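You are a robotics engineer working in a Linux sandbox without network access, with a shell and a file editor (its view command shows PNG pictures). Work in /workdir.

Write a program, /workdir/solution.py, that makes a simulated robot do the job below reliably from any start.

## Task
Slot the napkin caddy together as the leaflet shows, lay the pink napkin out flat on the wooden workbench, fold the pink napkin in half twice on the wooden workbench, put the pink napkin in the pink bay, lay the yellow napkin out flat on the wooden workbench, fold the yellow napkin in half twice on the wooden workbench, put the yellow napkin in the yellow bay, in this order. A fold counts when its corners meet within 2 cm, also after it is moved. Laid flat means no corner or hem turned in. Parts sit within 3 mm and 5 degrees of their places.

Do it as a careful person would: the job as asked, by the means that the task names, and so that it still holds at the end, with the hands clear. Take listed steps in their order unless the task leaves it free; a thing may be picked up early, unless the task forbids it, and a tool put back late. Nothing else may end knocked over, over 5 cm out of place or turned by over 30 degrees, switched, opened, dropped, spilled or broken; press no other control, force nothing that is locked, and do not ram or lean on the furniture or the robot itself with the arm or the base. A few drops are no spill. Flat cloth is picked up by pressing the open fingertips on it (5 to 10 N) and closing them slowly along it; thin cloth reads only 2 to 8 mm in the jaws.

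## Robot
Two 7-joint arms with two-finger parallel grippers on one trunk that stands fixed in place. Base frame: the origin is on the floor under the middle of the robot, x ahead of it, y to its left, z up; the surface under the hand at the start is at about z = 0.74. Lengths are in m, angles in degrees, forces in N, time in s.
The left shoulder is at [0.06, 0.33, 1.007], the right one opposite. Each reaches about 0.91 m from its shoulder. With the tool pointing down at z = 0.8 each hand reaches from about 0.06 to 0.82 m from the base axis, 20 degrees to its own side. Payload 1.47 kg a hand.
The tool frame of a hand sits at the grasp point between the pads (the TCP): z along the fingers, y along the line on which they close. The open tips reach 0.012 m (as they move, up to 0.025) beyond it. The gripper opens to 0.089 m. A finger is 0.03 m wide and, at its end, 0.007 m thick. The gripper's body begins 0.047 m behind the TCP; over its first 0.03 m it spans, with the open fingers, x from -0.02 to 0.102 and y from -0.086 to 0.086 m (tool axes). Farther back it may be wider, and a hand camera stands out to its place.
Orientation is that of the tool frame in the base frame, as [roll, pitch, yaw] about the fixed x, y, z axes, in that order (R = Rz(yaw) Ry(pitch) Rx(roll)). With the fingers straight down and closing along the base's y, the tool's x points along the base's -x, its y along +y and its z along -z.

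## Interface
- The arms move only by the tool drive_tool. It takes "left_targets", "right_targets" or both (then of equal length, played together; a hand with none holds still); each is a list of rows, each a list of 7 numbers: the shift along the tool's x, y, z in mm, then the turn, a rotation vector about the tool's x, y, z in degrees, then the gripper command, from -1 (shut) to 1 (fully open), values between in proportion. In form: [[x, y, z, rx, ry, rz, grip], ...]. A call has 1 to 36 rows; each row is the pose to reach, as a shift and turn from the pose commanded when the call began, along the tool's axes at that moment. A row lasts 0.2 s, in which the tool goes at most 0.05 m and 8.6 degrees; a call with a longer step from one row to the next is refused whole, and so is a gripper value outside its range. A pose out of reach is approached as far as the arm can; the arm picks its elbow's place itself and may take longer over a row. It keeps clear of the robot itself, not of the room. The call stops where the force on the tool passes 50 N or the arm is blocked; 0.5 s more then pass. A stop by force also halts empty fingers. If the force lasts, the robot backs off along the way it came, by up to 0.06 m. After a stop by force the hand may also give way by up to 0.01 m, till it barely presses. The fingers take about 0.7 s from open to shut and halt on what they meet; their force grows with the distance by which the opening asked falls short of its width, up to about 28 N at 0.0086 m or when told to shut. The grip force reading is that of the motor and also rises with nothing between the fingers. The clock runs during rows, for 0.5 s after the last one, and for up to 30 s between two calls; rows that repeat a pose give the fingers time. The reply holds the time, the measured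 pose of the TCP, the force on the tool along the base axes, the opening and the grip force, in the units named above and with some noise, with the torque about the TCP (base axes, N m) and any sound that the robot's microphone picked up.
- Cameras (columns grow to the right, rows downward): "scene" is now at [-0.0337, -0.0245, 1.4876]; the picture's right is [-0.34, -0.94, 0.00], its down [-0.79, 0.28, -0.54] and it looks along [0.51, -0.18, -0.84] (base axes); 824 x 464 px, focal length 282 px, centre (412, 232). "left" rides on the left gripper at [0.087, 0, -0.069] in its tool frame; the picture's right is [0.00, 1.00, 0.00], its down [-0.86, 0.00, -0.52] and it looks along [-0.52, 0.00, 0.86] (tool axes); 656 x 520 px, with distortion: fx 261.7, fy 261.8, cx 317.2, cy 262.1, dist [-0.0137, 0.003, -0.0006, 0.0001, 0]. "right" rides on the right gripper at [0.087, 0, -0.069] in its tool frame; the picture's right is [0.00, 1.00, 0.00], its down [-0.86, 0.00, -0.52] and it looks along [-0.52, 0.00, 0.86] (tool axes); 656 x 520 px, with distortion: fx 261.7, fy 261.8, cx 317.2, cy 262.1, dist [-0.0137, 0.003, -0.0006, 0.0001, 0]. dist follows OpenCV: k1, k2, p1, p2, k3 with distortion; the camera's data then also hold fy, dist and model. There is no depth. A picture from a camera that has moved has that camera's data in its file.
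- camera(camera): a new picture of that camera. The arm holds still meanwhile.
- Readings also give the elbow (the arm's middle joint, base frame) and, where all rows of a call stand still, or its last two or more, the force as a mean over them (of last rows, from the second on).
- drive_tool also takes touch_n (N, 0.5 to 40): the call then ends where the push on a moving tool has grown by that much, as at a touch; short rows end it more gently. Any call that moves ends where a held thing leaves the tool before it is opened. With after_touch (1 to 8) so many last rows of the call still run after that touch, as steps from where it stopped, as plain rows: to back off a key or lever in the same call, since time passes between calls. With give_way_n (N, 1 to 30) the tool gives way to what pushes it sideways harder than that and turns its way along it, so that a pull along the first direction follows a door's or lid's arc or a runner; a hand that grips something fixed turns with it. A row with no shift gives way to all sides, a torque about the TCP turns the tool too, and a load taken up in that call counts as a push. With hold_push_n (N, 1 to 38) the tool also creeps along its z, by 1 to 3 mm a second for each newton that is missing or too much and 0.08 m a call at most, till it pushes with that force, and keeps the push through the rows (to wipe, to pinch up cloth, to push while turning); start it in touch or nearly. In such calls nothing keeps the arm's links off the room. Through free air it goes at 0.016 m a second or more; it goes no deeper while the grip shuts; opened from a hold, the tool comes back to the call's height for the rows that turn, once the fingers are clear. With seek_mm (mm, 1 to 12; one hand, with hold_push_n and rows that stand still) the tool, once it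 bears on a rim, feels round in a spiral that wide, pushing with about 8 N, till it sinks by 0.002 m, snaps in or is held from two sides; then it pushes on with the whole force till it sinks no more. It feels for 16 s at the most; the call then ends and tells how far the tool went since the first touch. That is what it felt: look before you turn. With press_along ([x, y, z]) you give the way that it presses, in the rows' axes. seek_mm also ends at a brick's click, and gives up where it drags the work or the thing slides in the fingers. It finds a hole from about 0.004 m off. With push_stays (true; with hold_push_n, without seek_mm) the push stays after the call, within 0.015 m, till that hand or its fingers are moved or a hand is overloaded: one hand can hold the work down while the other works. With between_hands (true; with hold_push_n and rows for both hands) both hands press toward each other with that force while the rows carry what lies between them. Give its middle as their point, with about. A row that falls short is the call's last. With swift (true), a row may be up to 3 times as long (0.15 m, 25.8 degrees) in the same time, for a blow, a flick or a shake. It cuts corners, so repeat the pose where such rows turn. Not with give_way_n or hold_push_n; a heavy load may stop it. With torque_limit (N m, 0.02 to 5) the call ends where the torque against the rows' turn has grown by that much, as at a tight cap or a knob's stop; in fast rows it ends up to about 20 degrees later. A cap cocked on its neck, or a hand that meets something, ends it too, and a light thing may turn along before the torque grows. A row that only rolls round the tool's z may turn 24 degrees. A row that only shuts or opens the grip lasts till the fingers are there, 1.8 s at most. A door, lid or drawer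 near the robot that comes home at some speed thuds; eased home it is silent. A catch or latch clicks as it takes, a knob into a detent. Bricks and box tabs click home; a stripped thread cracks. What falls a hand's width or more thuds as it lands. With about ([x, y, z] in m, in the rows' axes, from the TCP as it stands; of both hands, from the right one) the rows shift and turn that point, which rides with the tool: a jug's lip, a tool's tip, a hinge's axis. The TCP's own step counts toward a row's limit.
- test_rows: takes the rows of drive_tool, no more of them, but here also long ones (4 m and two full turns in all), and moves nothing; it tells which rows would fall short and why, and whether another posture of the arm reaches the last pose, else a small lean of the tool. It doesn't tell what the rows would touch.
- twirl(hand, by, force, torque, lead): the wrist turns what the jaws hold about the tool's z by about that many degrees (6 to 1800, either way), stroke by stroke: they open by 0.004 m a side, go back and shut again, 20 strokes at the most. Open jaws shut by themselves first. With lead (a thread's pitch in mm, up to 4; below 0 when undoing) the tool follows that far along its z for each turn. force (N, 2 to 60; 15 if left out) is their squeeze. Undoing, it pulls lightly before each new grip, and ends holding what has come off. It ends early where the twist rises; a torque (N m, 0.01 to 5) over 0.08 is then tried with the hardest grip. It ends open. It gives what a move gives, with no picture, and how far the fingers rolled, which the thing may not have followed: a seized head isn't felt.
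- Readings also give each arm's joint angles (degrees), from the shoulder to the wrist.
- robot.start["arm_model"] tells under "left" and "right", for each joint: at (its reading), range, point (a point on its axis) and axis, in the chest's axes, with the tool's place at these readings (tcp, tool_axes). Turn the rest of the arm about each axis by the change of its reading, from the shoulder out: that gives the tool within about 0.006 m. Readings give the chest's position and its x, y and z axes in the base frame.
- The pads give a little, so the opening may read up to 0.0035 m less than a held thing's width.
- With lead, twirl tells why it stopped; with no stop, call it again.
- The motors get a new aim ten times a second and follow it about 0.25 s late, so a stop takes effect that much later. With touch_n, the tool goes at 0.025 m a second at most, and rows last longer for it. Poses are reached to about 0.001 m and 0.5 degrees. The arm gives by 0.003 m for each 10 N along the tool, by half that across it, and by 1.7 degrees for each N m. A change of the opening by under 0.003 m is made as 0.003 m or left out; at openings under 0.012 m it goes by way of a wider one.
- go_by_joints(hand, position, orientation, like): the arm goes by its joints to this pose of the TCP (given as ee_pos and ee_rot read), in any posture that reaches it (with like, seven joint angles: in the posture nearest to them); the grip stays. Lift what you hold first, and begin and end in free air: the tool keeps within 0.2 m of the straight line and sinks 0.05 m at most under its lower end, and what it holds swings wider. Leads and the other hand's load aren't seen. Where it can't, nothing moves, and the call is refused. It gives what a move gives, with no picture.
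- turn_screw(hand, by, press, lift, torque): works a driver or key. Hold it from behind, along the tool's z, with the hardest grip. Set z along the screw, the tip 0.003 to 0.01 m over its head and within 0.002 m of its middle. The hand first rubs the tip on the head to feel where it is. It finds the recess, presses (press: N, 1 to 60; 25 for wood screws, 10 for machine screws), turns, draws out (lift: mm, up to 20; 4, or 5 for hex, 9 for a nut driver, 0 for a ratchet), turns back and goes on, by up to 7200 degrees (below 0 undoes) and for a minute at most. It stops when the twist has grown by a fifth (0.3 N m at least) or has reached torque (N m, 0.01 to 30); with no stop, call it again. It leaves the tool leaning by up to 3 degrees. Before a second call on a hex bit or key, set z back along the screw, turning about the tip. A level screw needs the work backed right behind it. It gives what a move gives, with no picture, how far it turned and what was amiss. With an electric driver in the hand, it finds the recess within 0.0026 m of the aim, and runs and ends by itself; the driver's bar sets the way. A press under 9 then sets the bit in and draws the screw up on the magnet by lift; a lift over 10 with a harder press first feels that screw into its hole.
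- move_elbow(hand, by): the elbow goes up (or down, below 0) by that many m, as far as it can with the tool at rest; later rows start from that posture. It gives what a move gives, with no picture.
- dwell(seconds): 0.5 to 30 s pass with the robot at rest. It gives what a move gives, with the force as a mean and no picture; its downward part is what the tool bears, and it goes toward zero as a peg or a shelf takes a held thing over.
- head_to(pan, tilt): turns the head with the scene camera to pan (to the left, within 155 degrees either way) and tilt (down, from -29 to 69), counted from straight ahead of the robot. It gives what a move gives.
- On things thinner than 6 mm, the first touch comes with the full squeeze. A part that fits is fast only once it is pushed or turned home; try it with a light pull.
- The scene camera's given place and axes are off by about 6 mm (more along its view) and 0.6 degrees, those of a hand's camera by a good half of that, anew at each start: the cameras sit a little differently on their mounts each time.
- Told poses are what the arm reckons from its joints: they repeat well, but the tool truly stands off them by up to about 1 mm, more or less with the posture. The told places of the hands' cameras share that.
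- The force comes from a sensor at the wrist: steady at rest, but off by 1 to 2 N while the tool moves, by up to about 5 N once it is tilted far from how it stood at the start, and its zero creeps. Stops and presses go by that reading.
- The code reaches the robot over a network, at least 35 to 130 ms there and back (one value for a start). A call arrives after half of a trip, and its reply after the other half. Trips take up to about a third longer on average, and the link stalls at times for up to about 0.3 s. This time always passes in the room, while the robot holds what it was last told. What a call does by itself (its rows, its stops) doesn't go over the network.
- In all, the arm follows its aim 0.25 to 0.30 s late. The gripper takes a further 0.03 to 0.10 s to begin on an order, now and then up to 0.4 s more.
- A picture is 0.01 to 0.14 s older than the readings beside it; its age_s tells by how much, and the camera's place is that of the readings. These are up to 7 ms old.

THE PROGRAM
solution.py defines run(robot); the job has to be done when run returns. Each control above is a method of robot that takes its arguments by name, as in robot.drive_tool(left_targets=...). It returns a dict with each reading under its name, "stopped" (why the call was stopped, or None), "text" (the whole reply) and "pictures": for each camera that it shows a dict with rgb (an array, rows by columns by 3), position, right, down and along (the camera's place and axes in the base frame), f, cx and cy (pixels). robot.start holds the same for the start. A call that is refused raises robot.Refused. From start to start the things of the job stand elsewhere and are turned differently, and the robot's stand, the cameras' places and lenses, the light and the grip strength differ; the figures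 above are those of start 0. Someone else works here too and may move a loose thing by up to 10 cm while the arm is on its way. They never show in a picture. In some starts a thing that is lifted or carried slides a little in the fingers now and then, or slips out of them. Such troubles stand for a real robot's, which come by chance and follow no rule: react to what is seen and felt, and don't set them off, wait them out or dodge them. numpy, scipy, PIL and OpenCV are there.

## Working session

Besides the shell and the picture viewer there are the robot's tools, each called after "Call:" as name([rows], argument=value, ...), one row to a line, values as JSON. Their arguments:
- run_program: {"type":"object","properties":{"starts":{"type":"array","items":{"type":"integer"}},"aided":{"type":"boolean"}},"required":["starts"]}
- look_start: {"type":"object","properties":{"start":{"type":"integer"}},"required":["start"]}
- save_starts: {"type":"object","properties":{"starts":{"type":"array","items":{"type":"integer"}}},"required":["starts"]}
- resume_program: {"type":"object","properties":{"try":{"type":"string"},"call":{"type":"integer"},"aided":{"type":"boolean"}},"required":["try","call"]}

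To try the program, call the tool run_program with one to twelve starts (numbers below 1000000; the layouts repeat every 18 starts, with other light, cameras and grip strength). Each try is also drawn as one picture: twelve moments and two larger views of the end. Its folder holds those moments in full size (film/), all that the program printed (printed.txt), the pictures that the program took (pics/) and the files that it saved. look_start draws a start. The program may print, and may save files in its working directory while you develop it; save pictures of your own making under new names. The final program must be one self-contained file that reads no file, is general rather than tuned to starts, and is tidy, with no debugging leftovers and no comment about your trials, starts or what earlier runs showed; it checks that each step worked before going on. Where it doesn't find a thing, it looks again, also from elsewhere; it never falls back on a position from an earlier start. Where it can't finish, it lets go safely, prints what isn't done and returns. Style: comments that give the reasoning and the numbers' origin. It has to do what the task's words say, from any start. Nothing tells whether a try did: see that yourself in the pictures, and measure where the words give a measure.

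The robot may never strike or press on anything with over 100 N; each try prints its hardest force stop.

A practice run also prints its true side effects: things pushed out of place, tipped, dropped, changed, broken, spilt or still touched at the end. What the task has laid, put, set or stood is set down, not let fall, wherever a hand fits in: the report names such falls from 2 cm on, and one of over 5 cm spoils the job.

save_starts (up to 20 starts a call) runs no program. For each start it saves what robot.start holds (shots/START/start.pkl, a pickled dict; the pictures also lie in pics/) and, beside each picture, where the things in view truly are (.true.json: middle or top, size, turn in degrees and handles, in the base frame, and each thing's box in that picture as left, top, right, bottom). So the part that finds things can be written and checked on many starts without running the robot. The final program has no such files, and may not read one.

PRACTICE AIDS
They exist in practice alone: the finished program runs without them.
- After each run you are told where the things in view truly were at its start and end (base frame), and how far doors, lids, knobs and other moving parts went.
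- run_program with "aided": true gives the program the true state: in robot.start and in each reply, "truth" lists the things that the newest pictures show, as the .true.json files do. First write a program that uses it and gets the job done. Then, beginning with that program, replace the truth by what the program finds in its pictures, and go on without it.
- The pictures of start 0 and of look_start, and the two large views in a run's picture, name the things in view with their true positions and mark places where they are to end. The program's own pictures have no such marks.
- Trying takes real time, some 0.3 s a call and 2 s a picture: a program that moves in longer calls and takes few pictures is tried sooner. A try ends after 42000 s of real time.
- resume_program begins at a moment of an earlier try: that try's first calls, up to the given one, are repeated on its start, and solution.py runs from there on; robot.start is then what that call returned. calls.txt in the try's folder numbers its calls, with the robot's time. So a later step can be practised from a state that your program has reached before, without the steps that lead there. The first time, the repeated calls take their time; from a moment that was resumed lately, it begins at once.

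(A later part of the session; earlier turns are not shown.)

```bash
cd /workdir; cat dev/p7_flatten.py
```

```text
CLOTH_Z = BENCH + 0.002
PRESSED_Z = BENCH + TIP_REACH + 0.001       # the TCP while the fingertips stand on the cloth
PINCH_GAP = 0.03            # narrower jaws slip off the hem instead of buckling it
LIP = 0.0127                # a pinch leaves the hem creased this far in
HOLDS = 0.0007              # empty jaws read under 0.3 mm, one layer of cloth 1.7 mm


class Spoilt(Failed):
    """A step went wrong in a way that laying the napkin out anew can mend."""


def tip_reach(gap):
    """How far the fingertips stand out beyond the TCP, measured by touching the bench."""
    return np.interp(gap, (0, 0.02, 0.04, 0.06, FULL_GAP), (0.0247, 0.0257, 0.0242, 0.0214, 0.0122))


def tip_pose(xy, z, yaw, pitch=0.0, roll=0.0, gap=0.0):
    """The pose that brings the point between the fingertips, not the TCP, to a place."""
    q = pose(xy, z, yaw, pitch, roll, gap)
    q[:3] -= TIP_REACH * tool_axes(q)[:, 2]
    return q


def lean_toward(way, yaw, degrees):
    """The roll that points the fingers a little along a level way that runs with the closing line."""
    return degrees * np.sign(direction(yaw - 90) @ way)


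def off_caddy(worker, places, half=(0.19, 0.1)):
    return (np.abs((places - worker.caddy.xy) @ worker.caddy.axes[:2, :2]) > half).any(-1)


def workable(worker, hand, q):
    """In reach, with the fingers beside the caddy. The gripper's body, which spans 0.102 to the camera's
    side and begins 0.07 above the tips, clears the sides, but not the end boards' arches or the divider."""
    turn = turn_z(q[3])[:2, :2].T
    fingers = q[:2] + box(0, 0, 0.02, 0.03) @ turn
    body = q[:2] + np.mgrid[-0.115:0.04:0.015, -0.06:0.07:0.015].reshape(2, -1).T @ turn
    clear = off_caddy(worker, fingers).all() and all(off_caddy(worker, body, half).all() for half in ((0.18, 0.065), (0.015, 0.1)))
    camera = q[:2] - CAMERA_IN_TOOL[0] * direction(q[3])
    crossed = np.linalg.norm([q[:2], camera] - SHOULDER[other(hand)], axis=1).min() < 0.175      # the robot would keep it off
    return reachable(hand, q, -0.01) and not crossed and (q[2] > 0.87 or clear)


class Space:
    """A stretch of bare bench: the x of the bench's near edge and of the stretch's far end,
    the y of its middle and of the bench's left edge."""

    def __init__(self, near, end, y, left):
        self.near, self.end, self.y, self.left = near, end, y, left
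        self.other_napkin = np.inf          # the x at which it begins
        # A hem that is let go ends up to 0.035 beyond the jaws.
        self.release = min(near + NAPKIN - 0.015, end - 0.04)
        self.middle = np.array([self.release + 0.035 - NAPKIN / 2, y])

    def on_bench(self, place, margin):
        return place[0] > self.near + margin and place[1] < self.left - margin


def abreast(middle, z, width, yaws, turn=0.0):
    """Both hands side by side, the left one on the left; turned as a pair by an angle."""
    return {h: pose(middle + side * width / 2 * direction(90 + turn), z, yaws[h] + turn, 0, 0, 0) for h, side in zip(HANDS, (1, -1))}


CAMERAS_OUTWARD = {"left": 270.0, "right": -270.0}


def survey(worker):
    """Finds the bench's edges and the deepest stretch in front of the trays that both hands can work on."""
    for shift in (0, 0.1, -0.1):
        find_caddy(worker)
        xy = np.array([0.4, worker.caddy.xy[1] + 0.36])
        top = TopView(worker.look("left", xy + [0, shift], 0.5, 180), xy + [0, shift], np.array([0.3, 0.48]), BENCH, 0.002)
        near, left = bench_edge(top, np.array([-1, 0])), bench_edge(top, np.array([0, 1]))
        log('EDGES', near, left)
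        if near is None or left is None:
            continue
        near, left = near[0][0], left[0][1]
        xs, ys = top.grid[..., 0], top.grid[..., 1]
        floors = ndimage.binary_opening(colour_masks(top.rgb, top.wood)["grey"] & top.seen, iterations=3)
        floors &= (xs > near + 0.02) & (ys < left - 0.02)
        blocked = ndimage.binary_dilation(floors, iterations=7) | ~off_caddy(worker, top.grid)    # rims and what they hide
        options = []
        for y in np.arange(xy[1] - 0.04, left - NAPKIN / 2 - 0.02, 0.01):
            space = Space(near, xs[blocked & (np.abs(ys - y) < NAPKIN / 2 + 0.015)].min(initial=near + 0.35), y, left)
            stages = [abreast(np.array([x, y]), z, 0.22, CAMERAS_OUTWARD)
                      for x, z in ((near - 0.03, 0.93), (near + 0.035, PRESSED_Z), (near + NAPKIN, PRESSED_Z))]
            if space.end > near + NAPKIN - 0.005 and all(workable(worker, h, stage[h]) for stage in stages for h in HANDS):
                options.append((min(space.end, near + 0.3) - 0.05 * abs(y - xy[1]), len(options), space))
        if options:
            log('SPACE', vars(max(options)[2]))
            return max(options)[2]
    raise Failed("no room was found on the bench to spread a napkin")


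def napkin_in(worker, view, colour, space, centre, half, cell=0.001, least=0.005):
    def allowed(top):           # the bays have the napkins' colours, and so has the leaflet, which stands 0.56 back
        return off_caddy(worker, top.grid) & (top.grid[..., 0] < space.near + 0.55)
    return napkin_outline(view, colour, centre, half, CLOTH_Z, allowed, cell, least)


def napkin_places(worker, colour, space):
    """Where a napkin may be: where it was left, else as the head sees it, else as the hands see it from high up."""
    if colour in worker.last_seen:
        yield worker.last_seen[colour]
    worker.park(*HANDS)
    lookouts = (("left", (0.4, space.left - 0.2)), ("left", (0.65, space.left - 0.2)), ("right", (0.45, -0.25)))
    for view in itertools.chain([worker.view("scene")], (worker.look(h, xy, 0.5, wound(h, xy, 180)) for h, xy in lookouts)):
        outline = napkin_in(worker, view, colour, space, BENCH_MIDDLE, BENCH_HALF + [0.05, 0.1], 0.003)
        if outline is not None:
            yield outline.middle


def see_napkin(worker, colour, space, height=0.4):
    """A napkin's whole outline, from straight above."""
    for xy in napkin_places(worker, colour, space):
        for extra in (0, 0.04, 0.1):
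            hand = "left" if xy[1] > -0.25 else "right"
            outline = napkin_in(worker, worker.look(hand, xy, height + extra, wound(hand, xy, 180)), colour, space, xy, 0.3)
            if outline is None:
                break
            xy = worker.last_seen[colour] = outline.middle
            if outline.whole:
                state(colour, 'seen area %.3f' % (outline.area / NAPKIN ** 2))
                return outline
    raise Failed("the " + colour + " napkin was not found on the bench")


def slide(worker, hand, start, to, by=0.0):
    """Presses on the cloth and takes it along, also turning: it slips on the bench long before it does under the tips."""
    worker.park(other(hand))
    worker.travel({hand: pose(start, 0.81, *start[3:])})
    push = worker.push([hand], 5)
    worker.go(hand, pose(z=BENCH + 0.0035 + tip_reach(start[6])), step=0.02)
    worker.go(hand, *[pose()] * 6, pose(to, yaw=start[3] + by), hold_push_n=push, step=0.03, turn=6)
    worker.go(hand, pose(z=0.86))


def drag(worker, space, outline, way, by):
    """Slides a crumpled napkin by a shift, with the shut fingertips on its farthest part along a way."""
    inner = outline.top.grid[ndimage.binary_erosion(outline.mask, iterations=14)]
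    for place in inner[np.argsort(-inner @ way)][::200]:
        goal = np.clip(place + by, [space.near + 0.03, -np.inf], [np.inf, space.left - 0.03])
        for hand in sorted(HANDS, key=lambda h: np.linalg.norm(SHOULDER[h] - place)):
            start = pose(place, PRESSED_Z, wound(hand, place, 180, 180), 0, 0, 0)
            if space.on_bench(place, 0.02) and workable(worker, hand, start) and workable(worker, hand, pose(goal, *start[2:])):
                log('DRAG', hand, place, by)
                slide(worker, hand, start, goal)
                return outline.middle + goal - place
    raise Failed("no hand reaches a napkin")


def clear_space(worker, colour, later, space):
    """Parts two napkins that touch, since a pinch would take both, and slides the one whose turn is
    still to come behind the stretch where the other will be spread."""
    for _ in range(6):
        behind = see_napkin(worker, later, space)
        front = behind.points[:, 0].min()
        if behind.touches(napkin_in(worker, behind.top.view, colour, space, behind.middle, 0.3, least=0.001)):
            outline = see_napkin(worker, colour, space)
            way = unit(unit(outline.middle - behind.middle) + 3 * (space.middle - outline.middle))
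            worker.last_seen[colour] = drag(worker, space, outline, way, 0.07 * way)
        elif front < space.release + 0.04:
            worker.last_seen[later] = drag(worker, space, behind, np.array([-1, 0]), np.array([space.release + 0.075 - front, 0]))
        else:
            return


def see_alone(worker, colour, later, space):
    """A napkin's outline, with the other one out of its way."""
    for cleared in (False, True):
        outline = see_napkin(worker, colour, space)
        behind = later and napkin_in(worker, outline.top.view, later, space, outline.middle, 0.3, least=0.001)
        space.other_napkin = behind.points[:, 0].min() if behind else np.inf
        if cleared or not (outline.touches(behind, 0.006) or space.other_napkin < space.release + 0.03):
            return outline
        clear_space(worker, colour, later, space)


def pinch(worker, spots, span=PINCH_GAP, floor=BENCH):
    """Each hand takes a loop of cloth at its {hand: (place on the edge, outward normal, yaw)}. The outer
    finger starts beside the cloth and sweeps in while the inner one stays, so that nothing is dragged.
    The hand leans so that the outer tip is the lower one; level, it may skim over the hem. The jaws
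    close in small steps, since the push is not kept up while they move."""
    empty = sorted(spots, key=lambda h: h in worker.parked)
    for wide, lean, push in ((span, 2, 10), (span + 0.012, 0, 12)):
        starts = {}
        for h in empty:
            place, out, yaw = spots[h]
            starts[h] = tip_pose(place - (wide / 2 - 0.002) * out, floor + 0.035, yaw, 0, lean_toward(-out, yaw, lean), wide)
        worker.travel(starts)
        push = worker.push(empty, push)
        worker.move({h: [pose(z=floor + 0.003 + tip_reach(wide))] for h in empty}, step=0.02)
        gaps = [wide, wide, *np.linspace(wide, 0.013, 6)[1:], 0, 0]
        worker.move({h: [pose(starts[h][:2] - (wide - g) / 2 * spots[h][1], gap=g) for g in gaps] for h in empty}, hold_push_n=push)
        worker.move({h: [pose(z=floor + 0.045, roll=0), pose()] for h in empty})
        log('PINCH', lean, [worker.opening(h) for h in spots])
        empty = [h for h in empty if worker.opening(h) < HOLDS]
        if not empty:
            return True
    return False


def holding(worker, hands):
    return all(worker.opening(h) > HOLDS for h in hands)


def let_go(worker, hands):
    worker.still({h: [0.045] for h in hands})
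    worker.move({h: [pose(z=max(worker.aim[h][2], 0.88))] for h in hands})


def corner_score(corner, leg=None):
    """1 for a right angle whose legs run as hems do, at 45 degrees to the dots; less for other bends."""
    sharp = np.clip((135 - corner["angle"]) / 35, 0, 1)
    hems = np.exp(-(np.array(corner["skew"]) / 16) ** 2)
    return sharp * (0.2 + 0.4 * (hems.mean() if leg is None else hems[leg]) + 0.4 * hems.prod() * (corner["angle"] > 65))


def lay_by_corner(worker, colour, space, outline, inset, chance):
    """Hangs the napkin by its likeliest corner, so that it falls open, and draws it out along the bench."""
    options = []
    for corner, hand, flip in itertools.product(outline.corners(), HANDS, (90, -90)):
        yaw = wound(hand, corner["tip"], heading(corner["out"]) + flip)
        turn = wrap(-90 - heading(corner["out"]))
        end = pose(space.middle + [0.01, -0.13], 0.785, yaw + turn, 0, 0, 0)
        begin = pose(end[:2] + [0, 0.4], 1.12, yaw + turn, 0, 0, 0)     # the diagonal is 0.36 long
        poses = pose(corner["tip"], PRESSED_Z, yaw, 0, 0, 0), begin, end
        if space.on_bench(corner["tip"], 0.008) and all(workable(worker, hand, q) for q in poses):
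            score = corner_score(corner) + 4 * np.linalg.norm(corner["tip"] - outline.middle) - abs(turn) / 500
            options.append((score + 2 * chance(), len(options), hand, corner, yaw, begin, end))
    if not options:
        way = space.middle - outline.middle
        worker.last_seen[colour] = drag(worker, space, outline, way, way + np.clip([chance(), chance()], -0.03, 0.03))
        return
    _, _, hand, corner, yaw, begin, end = max(options)
    log('ONE', inset, hand, corner['tip'], corner['angle'], corner['skew'], yaw, end[3] - yaw)
    worker.park(other(hand))
    if pinch(worker, {hand: (corner["tip"] - inset * corner["out"], corner["out"], yaw)}, 0.036):
        def on_way(share, z):
            return pose(begin[:2] + share * (end[:2] - begin[:2]), z)
        worker.go(hand, pose(outline.middle, 0.97), pose(z=1.12), begin, step=0.045)
        worker.go(hand, on_way(0.3, 1.06), on_way(0.55, 0.96), on_way(0.8, 0.85), end, step=0.04)
        worker.last_seen[colour] = space.middle
    let_go(worker, [hand])


def spot_beside(outline, index, way, inset):
    """The first place along the edge from a corner where the inner finger would stand on the cloth."""
    for along in range(16, 70, 3):
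        place, normal = outline.hem(index + way * along, 11)
        place = place - inset * normal
        finger = place - (PINCH_GAP + 0.001) * normal + np.linspace(-0.012, 0.012, 7)[:, None] * [-normal[1], normal[0]]
        if outline.top.sample(outline.mask, finger).mean() > 0.7:
            break
    return place, normal


def hands_apart(poses):
    """True if neither the grippers with their cameras nor a gripper and the other arm come too close."""
    share = np.linspace(0, 1, 12)[:, None]
    body = {h: q[:2] - 0.087 * share * direction(q[3]) for h, q in poses.items()}
    arm = {h: SHOULDER[h] + share * (q[:2] - SHOULDER[h]) for h, q in poses.items()}
    return all(cKDTree(body[h]).query(body[other(h)])[0].min() > 0.1 and cKDTree(arm[h]).query(poses[other(h)][:2])[0] > 0.125
               for h in HANDS)


def lane(space, width):
    """The y along which two hands lay a napkin. The left one has no room to spare toward its shoulder."""
    return space.y - max(width - 0.22, 0) / 2


class Pair:
    """A way for both hands to take two places of the outline and to bring them abreast."""

    def __init__(self, ends, flips):
        self.turn, self.width = wrap(heading(ends[0][0] - ends[1][0]) - 90), np.linalg.norm(ends[0][0] - ends[1][0])
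        self.spots = {h: (*end, wound(h, end[0], heading(end[1]) + flip)) for h, end, flip in zip(HANDS, ends, flips)}
        self.yaws = {h: spot[2] - self.turn - wrap(spot[2] - self.turn - 90, 180) for h, spot in self.spots.items()}
        self.turns_over = (ends[0][1] + ends[1][1]) @ direction(self.turn) < 0
        cameras_inward = (wrap(self.yaws["left"]) > 0) + (wrap(self.yaws["right"]) < 0)
        self.cost = abs(self.turn) / 300 + 0.1 * cameras_inward

    def possible(self, worker, space):
        y = lane(space, self.width)
        stages = [{h: pose(place, PRESSED_Z, yaw, 0, 0, 0) for h, (place, _, yaw) in self.spots.items()},
                  abreast(np.array([space.near - 0.03, y]), 0.93, self.width, self.yaws),
                  abreast(np.array([space.release, y]), 0.79, self.width, self.yaws)]
        return abs(self.turn) < 125 and all(hands_apart(s) and all(workable(worker, h, s[h]) for h in HANDS) for s in stages)


def likely_hems(outline):
    """Stretches of the outline as (first index, last index, score): 2.6 for a whole hem between two corners."""
    corners = outline.corners()
    for a, b in itertools.permutations(corners, 2):
        length = np.linalg.norm(a["tip"] - b["tip"])
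        yield a["index"], b["index"], corner_score(a, 1) + corner_score(b, 0) + 0.6 * np.exp(-((length - 0.245) / 0.02) ** 2)
    for corner in corners:          # the hem's other corner may be hidden
        yield corner["index"], corner["index"] + 225, corner_score(corner, 1)
        yield corner["index"] - 225, corner["index"], corner_score(corner, 0)


def best_pair(worker, outline, space, inset, chance):
    """The stretch of outline that is most like a hem: its score and the Pair that takes it. Pinches leave
    ridges. Only the last lay should turn the napkin over, which makes all of them hollows; these later
    point into the folds instead of holding the corners apart. A doubled napkin is turned over
    each time, so that its open side gets its turn."""
    options = []
    for first, last, score in likely_hems(outline):
        length = np.linalg.norm(outline.run(first, first + 1) - outline.run(last, last + 1))
        way_round = 0.001 * ((last - first) % len(outline.points))
        ends = spot_beside(outline, first, 1, inset), spot_beside(outline, last, -1, inset)
        if not 0.15 < length < 0.32 or way_round > 1.3 * length or not all(space.on_bench(p + 0.006 * n, 0.003) for p, n in ends):
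            continue
        score -= way_round / length - 1
        luck = chance()
        for order, flips in itertools.product((ends, ends[::-1]), itertools.product((90, -90), repeat=2)):
            pair = Pair(order, flips)
            if pair.possible(worker, space):
                liking = pair.turns_over * (0.9 if score > 2.1 else 0.6 if inset else -0.5)
                # A hem that is nearly in place is taken as it lies: turned, it would bring new creases to the far side.
                cost = pair.cost + (score > 2.1) * abs(pair.turn) / 200
                options.append((score + liking - cost + luck, len(options), score, pair))
    return max(options)[2:] if options else (0, None)


def lay_by_pair(worker, colour, space, outline, pair):
    """Hangs the napkin between both hands in front of the bench and draws it in over the edge, which
    sweeps the lower hem out. Lowered onto the bench instead, that hem would roll under.
    Returns whether both hands kept their hold."""
    def follow(stages, **options):
        worker.move({h: [stage[h] for stage in stages] for h in HANDS}, **options)

    log('TWO', 'FLIP' if pair.turns_over else 'STRAIGHT', pair.spots, pair.yaws, pair.turn)
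    if pinch(worker, pair.spots):
        left, right = (worker.aim[h][:2] for h in HANDS)
        width, yaws, turn = np.linalg.norm(left - right) - 0.004, pair.yaws, pair.turn
        over = np.array([space.near + 0.1, lane(space, width)])
        follow([abreast(((left + right) / 2 + outline.middle) / 2, 0.88, width, yaws, turn)]
               + [abreast(outline.middle + t * (over - outline.middle), 1.05, width, yaws, turn * (1 - t))
                  for t in np.linspace(0, 1, int(abs(turn) / 15) + 2)], step=0.045)
        # Taut at 2 N, then 5 mm of slack.
        follow([abreast(over, 1.05, max(width, 0.26), yaws)], step=0.004, touch_n=2)
        width = worker.at("left")[1] - worker.at("right")[1] - 0.005
        log('WIDTH', width, [worker.opening(h) for h in HANDS])
        front = space.near - 0.03 if holding(worker, HANDS) else space.near + 0.03
        path = ((front, 1.05), (front, 1.05), (front, 0.93), (space.near + 0.03, 0.86), (space.near + 0.12, 0.80), (space.release, 0.79))
        follow([abreast(np.array([x, lane(space, width)]), z, width, yaws) for x, z in path], step=0.03)
        worker.last_seen[colour] = space.middle
    held = holding(worker, HANDS)
    let_go(worker, HANDS)
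    return held


def iron(worker, place, out):
    """Strokes the hem at a place outward: one fingertip holds the cloth 44 mm inside it, and the other,
    which bears less, pushes over what stands up."""
    inner = place - 0.044 * out
    # Reaching across gets the arms in each other's way, but close to its shoulder the left one folds up tight and may stick.
    tight = np.linalg.norm(place - SHOULDER["left"]) < 0.2 and place[1] < 0.22
    for hand in HANDS[::-1] if tight else HANDS if place[1] < 0.27 else ["left"]:
        yaws = sorted((wound(hand, inner, heading(out) + side) for side in (90, -90)), key=lambda y: abs(y - worker.aim[hand][3]))
        for yaw in yaws:
            start = tip_pose(inner, 0.78, yaw, 0, lean_toward(out, yaw, 1.5))
            stroke = [pose(start[:2] + gap / 2 * out, BENCH + 0.003 + tip_reach(gap), *start[3:6], gap)
                      for gap in (0, 0, 0, *np.linspace(0.013, 0.06, 6))]
            if workable(worker, hand, stroke[0]) and workable(worker, hand, stroke[-1]):
                worker.park(other(hand))
                worker.travel({hand: start})
                push = worker.push([hand], 4)
                worker.go(hand, stroke[0], step=0.02)
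                worker.go(hand, *stroke[1:], hold_push_n=push)
                worker.go(hand, pose(z=TRAVEL_Z))
                log('IRON', hand, place, out)
                return
    log('NOIRON', place, out)


def strokes(square, again):
    """Where to iron, as (place on the cloth, way outward). At first both ways at each corner, where the jaws
    have left creases; if that was not enough, wherever the napkin is still short."""
    axes = square.ahead, square.left
    if again:
        lines = [(axis, aside) for axis in (0, 1) for aside in (-0.11, -0.055, 0, 0.055, 0.11) if square.span(axis, aside) < NAPKIN - 0.006]
    else:
        lines = itertools.product((0, 1), (-0.11, 0.11))
    return [(square.middle + aside * axes[1 - axis], way * axes[axis]) for axis, aside in lines for way in (-1, 1)]


def square_up(worker, colour, space, square, by):
    """Slides an open napkin away from the robot by a length and turns it square. Returns its new outline."""
    start = pose(square.middle, 0, wound("left", square.middle, square.yaw, 180), 0, 0, FULL_GAP)
    slide(worker, "left", start, square.middle + [by, 0], -square.yaw)
    log('NOTE squared', round(by, 3))
    return see_napkin(worker, colour, space)


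def smooth_out(worker, colour, space, outline, far_hem):
    """Irons a napkin that lies open. Returns its Rectangle if it then is a full square whose far corners
    are at least so far apart, else None."""
    square = Rectangle(outline, 0)
    for again in (False, True):
        if not square.fits(NAPKIN, 0.03, 0.01, 0.03):
            break
        # The fingers need 0.033 beyond the far hem's crease, and both hands work best square to the robot.
        crowded = square.middle[0] + square.size[0] / 2 - again * LIP + 0.033 - min(space.end, space.other_napkin)
        if crowded > 0.004 or abs(square.yaw) > 8:
            outline = square_up(worker, colour, space, square, -max(crowded, 0))
            square = Rectangle(outline, 0)
        for start, out in strokes(square, again):
            iron(worker, outline.leaves(start, out), out)
        outline = see_napkin(worker, colour, space)
        square = Rectangle(outline, 0)
        # A hem or corner that is turned in takes a whole lip's width, 12 mm, off the outline.
        if square.fits(NAPKIN, 0.008, 0.006, 0.008):
            return square if np.linalg.norm(square.tips[0] - square.tips[1]) > far_hem else None
    return None


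def lay_flat(worker, colour, later, space, doubled, dice):
    """Lays the napkin out again and again, each time by the best corners that show, till it is a full
    square. Returns its Rectangle; the far hem is then left with a low lip that points outward."""
    laid, by_corner, stuck, area = None, False, int(doubled), 0
    for attempt in range(20):
        outline = see_alone(worker, colour, later, space)
        if laid is not None and laid.turns_over and not stuck and Rectangle(outline, 0).fits(NAPKIN, 0.03, 0.01, 0.03):
            # A far corner that is tucked under hardly dents the outline, but shortens its hem by 7 mm or more.
            square = smooth_out(worker, colour, space, outline, NAPKIN - (0.007 if attempt < 10 else 0.011))
            if square:
                return square
            outline = see_alone(worker, colour, later, space)
        # A finger has to stand between the near hem and the bench's edge.
        if outline.area > 0.9 * NAPKIN ** 2 and outline.points[:, 0].min() < space.near + 0.011:
            square = Rectangle(outline, 0)
            outline = square_up(worker, colour, space, square, space.near + 0.018 - square.middle[0] - square.points[:, 0].min())
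        # A napkin that stays small is doubled along the edge taken. A pinch inside the edge gets the top layer alone.
        before, area = area, outline.area / NAPKIN ** 2
        stuck = 0 if area > 0.7 or by_corner or (laid and area > before + 0.05) else stuck + bool(laid)
        inset = 0.015 * bool(stuck)

        def chance():               # grows, so that a grip that keeps failing is not chosen for ever
            return dice.normal(0, 0.04 + 0.015 * attempt)
        score, pair = best_pair(worker, outline, space, inset, chance)
        log('PAIR', score, stuck)
        by_corner = pair is None or stuck > 2 or score < (0.3 if by_corner else 2.0 if area < 0.42 else 0.9)
        if by_corner:
            lay_by_corner(worker, colour, space, outline, inset, chance)
        laid = pair if not by_corner and lay_by_pair(worker, colour, space, outline, pair) else None
    raise Failed("the " + colour + " napkin could not be laid flat")
```

```bash
cd /workdir; cat dev/p8_fold.py dev/p9_run.py dev/dbg.py dev/exp12.py
```

```text
HALF = NAPKIN / 2
# The way of a hem that is folded over: angle about the fold, share of the full radius, share of the hand's
# turn. It keeps inside the circle, since a taut flap would drag the lower half along.
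ARC = ((10, 1, 0.05), (30, 0.97, 0.15), (55, 0.93, 0.3), (90, 0.85, 0.55), (120, 0.85, 0.8), (145, 0.9, 1), (160, 0.93, 1))
FACE_TILT = 70              # fingers this far from upright take an overhang by its faces
# In the jaws two layers read about 2.3 mm and four 3.1 mm; more than that means a corner is turned in.
TWO_LAYERS, FOUR_LAYERS = (HOLDS, 0.0032), (0.0026, 0.0039)
STAGGER = 0.007             # half of what the top layer creeps toward the hems on the way into the bay
EDGE_GAP = 0.004            # between the lower fingertip and the bench's edge


def fold_path(axis, radius, out, yaw, rolls, miss, drop):
    """Takes fingertips from one side of a fold's axis to the other. They end above the mirror place, shifted by miss."""
    path = [tip_pose(axis + radius * k * np.cos(np.radians(angle)) * out + miss * angle / 180, CLOTH_Z + radius * k * np.sin(np.radians(angle)),
                     yaw, 0, rolls[0] + share * (rolls[1] - rolls[0])) for angle, k, share in ARC]
    return path + [tip_pose(axis - radius * out + miss, CLOTH_Z + drop, yaw, 0, rolls[1])]


def first_fold(worker, colour, space, square):
    """Folds the far half toward the robot. The jaws close on the hem's lip from both sides without pressing on
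    the bench, and carrying it over bends the lip back straight; a pinch would leave a crease that props
    the corners apart. Returns the strip's Rectangle."""
    ahead, left, crease = square.ahead, square.left, HALF - LIP
    # Cloth shears easily, so a napkin often lies as a slight rhombus; the hem is steered to make up for that.
    aside = np.clip(0.6 * square.tips[:, 1] @ [-1, -1, 1, 1] - 0.0018, -0.01, 0.01)
    axes = abreast(square.middle + 0.001 * ahead, 0.80, NAPKIN - 0.04, CAMERAS_OUTWARD, square.yaw)
    worker.travel({h: pose(q[:2] + (crease + 0.003) * ahead, *q[2:6], PINCH_GAP) for h, q in axes.items()})
    empty = HANDS
    for height in (0.0025, 0.001):
        worker.move({h: [pose(axes[h][:2] + (crease + 0.003) * ahead, BENCH + 0.006 + tip_reach(PINCH_GAP), gap=PINCH_GAP)]
                     + [pose(z=BENCH + height + tip_reach(PINCH_GAP))] * 2 for h in empty}, step=0.02)
        worker.move({h: [pose(axes[h][:2] + crease * ahead, gap=0)] for h in empty})
        log('LIP', [worker.opening(h) for h in HANDS], 'aside', aside)
        empty = [h for h in HANDS if not holding(worker, [h])]
        if not empty:
            break
        worker.move({h: [pose(z=BENCH + 0.05)] for h in empty})
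    else:
        let_go(worker, HANDS)
        raise Spoilt("the hem of the " + colour + " napkin could not be gripped")
    worker.move({h: fold_path(q[:2], crease, ahead, q[3], (0, 0), 0.002 * ahead + aside * left, 0.01) for h, q in axes.items()}, step=0.02)
    let_go(worker, HANDS)
    worker.last_seen[colour] = square.middle - HALF / 2 * ahead
    strip = Rectangle(see_napkin(worker, colour, space, 0.3), square.yaw)
    # Corners that miss each other by 12 mm make the strip 6 mm too wide at that end.
    if not strip.fits([HALF, NAPKIN], 0.012, 0.01, 0.012) or np.abs(strip.end_spans(0) - 0.1265).max() > 0.0065:
        raise Spoilt("the first fold of the " + colour + " napkin is uneven")
    return strip


def overhang(worker, colour, space, folded, turn, over):
    """Turns a folded napkin and slides it till it stands out over the bench's left edge. Returns the place
    just off that edge which is on the napkin's middle line, and the napkin's Rectangle."""
    size = folded.size[::-1] if turn else folded.size
    point, out = np.array([0, space.left]), np.array([0, 1.0])
    x = max(space.near + 0.11, 0.33)            # the arm folds no closer
    for attempt in range(5):
        by = heading(out) - 90 + turn - folded.yaw
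        goal = crossing(point + (over - size[1] / 2) * out, direction(heading(out) - 90), np.array([x, 0]), np.array([0, 1]))
        if attempt and abs(by) < 2 and abs((goal - folded.middle) @ out) < 0.003:
            return folded.middle + (EDGE_GAP - (folded.middle - point) @ out) * folded.left, folded
        # The tips stand along a strip; on a square they end up along the edge, well inside it.
        yaw = wound("left", goal, folded.yaw + by / 2 + 90 * (size[1] < 0.2 and not turn), 180) - by / 2
        slide(worker, "left", pose(folded.middle, 0, yaw, 0, 0, FULL_GAP), goal, by)
        worker.last_seen[colour], turn = goal, 0
        outline = see_napkin(worker, colour, space, 0.3)
        folded = Rectangle(outline, heading(out) - 90)
        if not folded.fits(size, [0.01, 0.025], 0.01, 0.018):
            break
        # What stands out droops and looks short, so the other end tells where the napkin lies.
        folded.middle, folded.size[1] = folded.middle + (size[1] - folded.size[1]) / 2 * folded.left, size[1]
        point, out = bench_edge(outline.top, np.array([0, 1])) or (point, out)
        space.left = point[1]
        log('EDGE', point, out, 'over', (folded.middle - point) @ out + size[1] / 2)
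    raise Spoilt("the folded " + colour + " napkin could not be slid to the bench's edge")


def face_grip(worker, place, out, layers):
    """The left hand takes all layers of an overhang: the lower finger comes in 30 mm low, rises till it
    bears the cloth, and stays there while the upper one shuts. Returns the yaw, or None if the jaws read amiss."""
    yaw = wound("left", place, heading(out) + 90)
    across = np.array([*(-np.cos(np.radians(FACE_TILT)) * out), np.sin(np.radians(FACE_TILT))])

    def lower_tip(back, below, gap):
        middle = np.array([*(place + back * out), BENCH + 0.001 - below]) + gap / 2 * across
        return tip_pose(middle, middle[2], yaw, 0, -FACE_TILT, gap)

    outside = lower_tip(0.05, 0.03, 0.06)
    worker.park("right")
    worker.travel({"left": pose(outside, 0.9, *outside[3:])})
    worker.go("left", outside, lower_tip(0.02, 0.03, 0.06), step=0.03)
    if not worker.go("left", lower_tip(0, 0.03, 0.06), lower_tip(0, 0, 0.06), step=0.005, touch_n=8):
        worker.go("left", *(lower_tip(0, 0, gap) for gap in (0.045, 0.03, 0.014, 0, 0)))
        log('FACE', worker.opening('left'))
        if layers[0] < worker.opening("left") < layers[1]:
            return yaw
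        worker.go("left", *(lower_tip(0, 0, gap) for gap in (0.014, 0.03)))
    worker.shift("left", [*(0.05 * out), 0], step=0.02)
    worker.go("left", pose(z=0.9))
    return None


def take_overhang(worker, colour, space, folded, turn, over, aside, layers):
    """Slides a folded napkin over the edge and grips it there, so far beside its middle toward the robot.
    Returns the gripped place, the hand's yaw and the napkin's Rectangle."""
    for attempt in range(3):
        place, folded = overhang(worker, colour, space, folded, turn * (attempt == 0), over + 0.003 * attempt)
        place = place - aside * folded.ahead
        yaw = face_grip(worker, place, folded.left, layers)
        if yaw is not None:
            return place, yaw, folded
    raise Spoilt("the " + colour + " napkin could not be gripped at the bench's edge")


def corner_shade(outline, square):
    """The steepest change of brightness, per mm, from 15 to 45 mm inside the corner where the layers end.
    Smooth cloth stays under 2 %; the edge of a layer that falls short or is turned up makes 3 to 6 %."""
    light = ndimage.gaussian_filter(np.log(outline.top.rgb.sum(2) + 1.0), 0.5)
    undotted = ndimage.grey_opening(light, footprint=cv2.getStructuringElement(cv2.MORPH_ELLIPSE, (7, 7)))
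    slope = ndimage.gaussian_gradient_magnitude(undotted, 1.2) * (ndimage.distance_transform_edt(outline.mask) > 5)
    depths = np.mgrid[16:45, 10:45].reshape(2, -1).T / 1000
    return np.sort(outline.top.sample(slope, square.middle + (depths - square.size / 2) @ [square.ahead, square.left]))[-25]


def second_fold(worker, colour, space, strip, fussy):
    """Folds the strip's left half onto its right half. A pinch from above would miss the lower layer,
    so the end is taken by its faces at the bench's edge. Returns the square's Rectangle."""
    place, yaw, strip = take_overhang(worker, colour, space, strip, 0, 0.022, 0, TWO_LAYERS)
    ahead, out, end_roll = strip.ahead, strip.left, 40
    *arc, end = fold_path(strip.middle, (place - strip.middle) @ out, out, yaw, (-FACE_TILT, end_roll), 0.005 * out + STAGGER * ahead, 0.014)
    worker.go("left", *arc, step=0.02, turn=6)
    worker.go("left", end, step=0.01)
    # The lower finger keeps its height while the jaws open, then slips out from under the hem.
    rise = np.sin(np.radians(end_roll)) / 2
    worker.go("left", *(pose(end[:2] - back * out, end[2] + gap * rise + up, gap=gap)
                        for gap, back, up in ((0.014, 0, 0), (0.03, 0, 0), (0.03, 0.02, 0.005), (0.03, 0.04, 0.085))), step=0.01)
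    worker.last_seen[colour] = strip.middle - HALF / 2 * out
    outline = see_napkin(worker, colour, space, 0.3)
    square = Rectangle(outline, strip.yaw)
    # Layers that miss each other widen the square, or notch its corner.
    size = HALF + np.array([STAGGER, 0])
    even = square.fits(size, 0.012, 0.006, 0.012) and all(square.end_spans(axis).max() < size[axis] + 0.0065 for axis in (0, 1))
    log('NOTE shade', round(1000 * corner_shade(outline, square)), even)
    if not even or (fussy and corner_shade(outline, square) > 0.028):
        raise Spoilt("the second fold of the " + colour + " napkin is uneven")
    return square


def hand_over(worker, depth):
    """Passes the napkin from the left hand to the right one, which alone reaches the bays. It hangs as a
    diamond with its corners on top; each hand comes in square to one of the two upper sides."""
    corner = np.array([0.42, max(0.05, worker.caddy.xy[1] + 0.25), 1.0])
    down_left, down_right = unit([0, 1, -1]), unit([0, -1, -1])

    def hold(hand, left, right, gap):
        tips = corner + left * down_left + right * down_right
        return tip_pose(tips, tips[2], CAMERAS_OUTWARD[hand], -45, 0, gap)

    peek(worker, 'lifted', 'left')
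    worker.go("left", hold("left", 0.02, depth, 0), step=0.03)
    if not holding(worker, ["left"]):
        return False
    worker.travel({"right": hold("right", -0.05, 0.058, 0.07)})
    worker.go("right", hold("right", 0.018, 0.058, 0.07), step=0.02)
    peek(worker, 'around', 'right')
    worker.still({"right": [0, 0]})
    peek(worker, 'shut', 'right')
    log('OVER', [worker.opening(h) for h in HANDS])
    # Fewer than four layers within 18 mm of the edge mean that the corners do not meet.
    passed = worker.opening("right") > FOUR_LAYERS[0]
    giver, way = ("left", down_right) if passed else ("right", down_left)
    worker.still({giver: [0.04]})
    worker.shift(giver, -0.06 * way)
    peek(worker, 'lgone', 'right')
    if passed:
        worker.go("right", tip_pose(corner[:2] + [0, -0.11], 0.98, CAMERAS_OUTWARD["right"]), step=0.025)
    worker.park(giver)
    peek(worker, 'upright', 'right')
    return passed and holding(worker, ["right"])


def bay_of(caddy, colour):
    """A bay's middle, and the way from the divider to it."""
    away = caddy.axes[:2, 0] * (1 if colour == "yellow" else -1)
    return caddy.xy + BAY_X * away, away


def bay_path(caddy, colour):
    """The way of drawing a hanging napkin in over one side of its bay that strains the wrist least, or None.
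    The camera stays off the divider, and the fingers point back at the napkin, as they did when they took it."""
    middle, away = bay_of(caddy, colour)
    middle = middle - 0.006 * away          # the napkin is held that far beside its middle
    options = []
    for side, winding in itertools.product((90, -90), (0, -360)):
        yaw = heading(-away) + winding
        ahead = direction(yaw + side)
        path = [tip_pose(middle + along * ahead, z, yaw, 0, lean_toward(-ahead, yaw, tilt)) for along, z, tilt in (
            (-0.16, 0.98, 0), (-0.16, 0.9, 0), (-0.12, 0.86, 0), (-0.07, 0.82, 8), (-0.01, 0.79, 16), (0.038, 0.768, 16))]
        if all(reach_left("right", q) > 0.005 and room_left("right", q) > 0.005 for q in path):
            strain = max(150, *(abs(q[3] - wrist_middle("right", q)) for q in path))
            options.append((strain + 100 * (side > 0), len(options), path))
    return min(options)[2] if options else None


def lay_in_bay(worker, colour):
    """Looks at the caddy on the way, then lays down what the right hand holds. Returns whether it could."""
    path = bay_path(worker.caddy, colour)
    if path:
        worker.go("right", tip_pose((worker.caddy.xy + path[0][:2]) / 2, 0.99, path[0][3]), pose(), pose(), step=0.025)
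        worker.caddy = base_in(worker.view("right"), worker.caddy) or worker.caddy
        peek(worker, 'turned', 'right')
        path = bay_path(worker.caddy, colour)
        log('BAY', worker.caddy.origin, worker.caddy.yaw, path and path[-1])
    if not path or not holding(worker, ["right"]):
        return False
    worker.go("right", *path, step=0.025)
    peek(worker, 'laid', 'right')
    worker.go("right", pose(gap=0.014), pose(gap=0.028), pose(z=0.88), step=0.02)
    peek(worker, 'up', 'right')
    return True


def dotted(top):
    """Where a top view shows the napkins' dots: small spots that are at least 8 % paler than the cloth round them."""
    pale = ndimage.gaussian_filter(paleness(top.rgb), 1)
    labels, _ = ndimage.label(ndimage.white_tophat(pale, size=7) > 0.08)
    sizes = np.bincount(labels.ravel())
    near = ndimage.distance_transform_edt(~((sizes > 4) & (sizes < 60))[labels]) < 8
    return ndimage.distance_transform_edt(near) > 6


def napkin_in_bay(worker, colour, height):
    """The outline of what lies in a bay, or None. Only the dots tell it from the floor."""
    middle, _ = bay_of(worker.caddy, colour)
    view = worker.look("right", middle, height, wound("right", middle, worker.caddy.yaw + 90, 180))
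    state(colour, 'INBAY')
    return napkin_outline(view, colour, middle, 0.13, BASE_Z + 0.007, dotted, least=0.002)


def put_in_bay(worker, colour, space, square):
    """Takes the folded napkin by all four layers close to its corners, so that they stay together, and lays
    it in its bay. If it does not lie there as a square, it is taken out again."""
    over = 0.019
    place, yaw, square = take_overhang(worker, colour, space, square, -90, over, HALF / 2 - 0.02, FOUR_LAYERS)
    peek(worker, 'face', 'left')
    # Bending the gripped corner up past its yield creases all layers alike; in the bay they then point down together.
    worker.go("left", *(tip_pose(place - back * square.left, z, yaw, 0, roll) for back, z, roll in (
        (0, 0.752, -60), (0.006, 0.749, -20), (0.008, 0.748, crimp(colour)), (0.03, 0.8, 0), (0.08, 0.88, 0))), step=0.022)
    if hand_over(worker, over - EDGE_GAP) and lay_in_bay(worker, colour):
        middle, away = bay_of(worker.caddy, colour)
        for height in (0.3, 0.24):
            outline = napkin_in_bay(worker, colour, height)
            if outline and np.linalg.norm(outline.middle - middle) < 0.025 and Rectangle(outline, worker.caddy.yaw).fits(HALF, 0.016, 0.02, 0.025):
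                return
        if outline:
            yaw = wound("right", middle, heading(-away))
            across = direction(yaw + 90)
            pinch(worker, {"right": (middle + (np.clip((outline.middle - middle) @ across, -0.02, 0.02) + 0.02) * across, across, yaw)}, 0.04, BASE_Z + 0.006)
    set_down(worker, colour, space)
    raise Spoilt("the " + colour + " napkin did not get into its bay folded")


def set_down(worker, colour, space):
    """Whatever cloth a hand still holds is laid on the bare bench; it may hang 0.27 below the fingertips."""
    for hand in HANDS:
        if worker.gap[hand] == 0 and holding(worker, [hand]):
            place = space.middle - [0, 0.07 * (hand == "right")]
            worker.park(other(hand))
            worker.go(hand, pose(z=1.1), pose(place - [0.04, 0], 1.08, CAMERAS_OUTWARD[hand], 0, 0), pose(place + [0.04, 0], 0.785), step=0.03)
            worker.last_seen[colour] = place
            let_go(worker, [hand])


def stow_napkin(worker, colour, later):
    """One napkin's three steps. After a step that went wrong it is laid out anew."""
    dice = np.random.default_rng(0)
    space = survey(worker)
    if later:
        clear_space(worker, colour, later, space)
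    for attempt in range(10):
        try:
            square = lay_flat(worker, colour, later, space, attempt > 0, dice)
            state(colour, 'FLAT')
            strip = first_fold(worker, colour, space, square)
            state(colour, 'FOLD1')
            # The test by shade is dropped in the end, in case it is a shadow that keeps failing it.
            square = second_fold(worker, colour, space, strip, fussy=attempt < 4)
            state(colour, 'FOLD2')
            put_in_bay(worker, colour, space, square)
            return
        except Spoilt as trouble:
            log('SPOILT', trouble)
            reason = str(trouble)
    raise Failed(reason)


def run(robot):
    worker = Worker(robot)
    jobs = [("slot the caddy together", assemble, ()),
            ("lay out, fold and put away the pink napkin", stow_napkin, ("pink", "yellow")),
            ("lay out, fold and put away the yellow napkin", stow_napkin, ("yellow", None))]
    for done, (_, job, arguments) in enumerate(jobs):
        try:
            job(worker, *arguments)
        except (Failed, robot.Refused) as trouble:      # each step puts down what it holds before it gives up
            log('FAILED', trouble)
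            print("Not done: %s (%s)." % ("; ".join(name for name, _, _ in jobs[done:]), trouble))
            break
    worker.park(*HANDS)

# ---- development only ----
import pickle, time, json
np.set_printoptions(precision=4, suppress=True, linewidth=200)
_LOG = open('log.txt', 'a')
_T0 = time.time()
DBG = {'n': 0, 'truth': None, 'sim': 0, 'calls': 0, 'all': {}}
def log(*a):
    print('[%5.0f %6.1f c%d]' % (time.time() - _T0, DBG['sim'], DBG['calls']), *a, file=_LOG); _LOG.flush()
def TR(name):
    return (TRS(name) or [None])[0]
def TRS(name):
    return DBG['all'].get(name, [])
def _note(tr):
    DBG['truth'] = tr
    for n in {t['name'] for t in tr or []}: DBG['all'][n] = [t for t in tr if t['name'] == n]
class Spy:
    def __init__(s, r):
        s._r = r; s.start = r.start; s.Refused = r.Refused; _note(r.start.get('truth')); s.last = r.start
    def __getattr__(s, name):
        f = getattr(s._r, name)
        def g(**kw):
            if name == 'camera' and DBG['sim'] > DBG.get('limit', 1e9): raise Failed('dev time limit')
            out = f(**kw); DBG['calls'] += 1
            if 'truth' in out: _note(out['truth'])
            if 'time_s' in out: DBG['sim'] = out['time_s']; s.last = out
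            if name == 'camera':
                DBG['n'] += 1
                p = dict(out['pictures'][kw['camera']]); rgb = p.pop('rgb')
                nm = 'v%03d' % DBG['n']
                cv2.imwrite(nm + '.png', rgb[:, :, ::-1])
                pickle.dump({'cam': p, 'name': kw['camera'], 'truth': out.get('truth'), 'state': {k: v for k, v in s.last.items() if k not in ('pictures', 'truth', 'text')}}, open(nm + '.pkl', 'wb'))
                log('   pic', nm, kw['camera'])
            elif name in ('drive_tool', 'go_by_joints'):
                hs = [h for h in HANDS if h + '_targets' in kw or kw.get('hand') == h]
                log('  ', {k: v for k, v in kw.items() if 'targets' not in k} or '', *['%s%s%s F%s o%.4f j7=%.0f' % (h[0], out[h + '_ee_pos'], out[h + '_ee_rot'], out.get(h + '_mean force', out[h + '_contact_force']), out[h + '_opening'], out[h + '_joint angles'][6]) for h in hs], out['stopped'] or '', *[l for l in out['text'].split('\n') if ':' not in l or 'sound' in l or 'short' in l])
            return out
        return g
def state(colour, tag=''):
    T = TR(colour + ' napkin'); fresh = any(t['name'] == colour + ' napkin' for t in DBG['truth'] or [])
    if T:
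        c = np.array(T['own_corners']); d = [int(1000 * np.linalg.norm(c[i] - c[j])) for i, j in ((0, 1), (1, 2), (2, 3), (3, 0), (0, 2), (1, 3))]
        if tag == 'FLAT':
            far = np.argsort(-c[:, 0]); o = sorted(far[:2], key=lambda i: -c[i, 1]) + sorted(far[2:], key=lambda i: -c[i, 1])
            DBG['order'] = [o[3], o[1], o[0], o[2]]; DBG['colour'] = colour
        log('STATE', tag, 'open', T['lies_open'], 'top', T['top_z'], 'd', d, c.tolist(), '' if fresh else 'STALE')
def peek(worker, tag, hand):
    if DBG['truth'] is None: return
    for cam in (hand, 'scene', other(hand)):
        worker.picture(cam)
        T = [t for t in DBG['truth'] or [] if t['name'] == DBG['colour'] + ' napkin']
        if T: break
    else: return log('TP', tag, 'unseen')
    c = np.array(T[0]['own_corners'])[DBG['order']]; f = lambda v: ','.join('%d' % round(x * 1000) for x in v)
    d = worker.tool(hand).into(c); sp = max(np.linalg.norm(a - b) for a in c for b in c)
    log('TP', tag, 'v%d' % DBG['n'], hand, 'D', f(d[0]), 'BAC', *[f(x - d[0]) for x in d[1:]], 'sp %.0f' % (sp * 1000))
_run = run
def run(robot):
    DBG['salt'] = int(abs(robot.start['left_ee_pos'][0]) * 1e4 + robot.start['pictures']['scene']['rgb'][::7, ::7].sum())
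    _run(Spy(robot))
DBG['limit']=2300
def crimp(colour):
    r=(5,30)[(DBG['salt']+(colour=='pink'))%2]; log('NOTE crimp',r); return r
```

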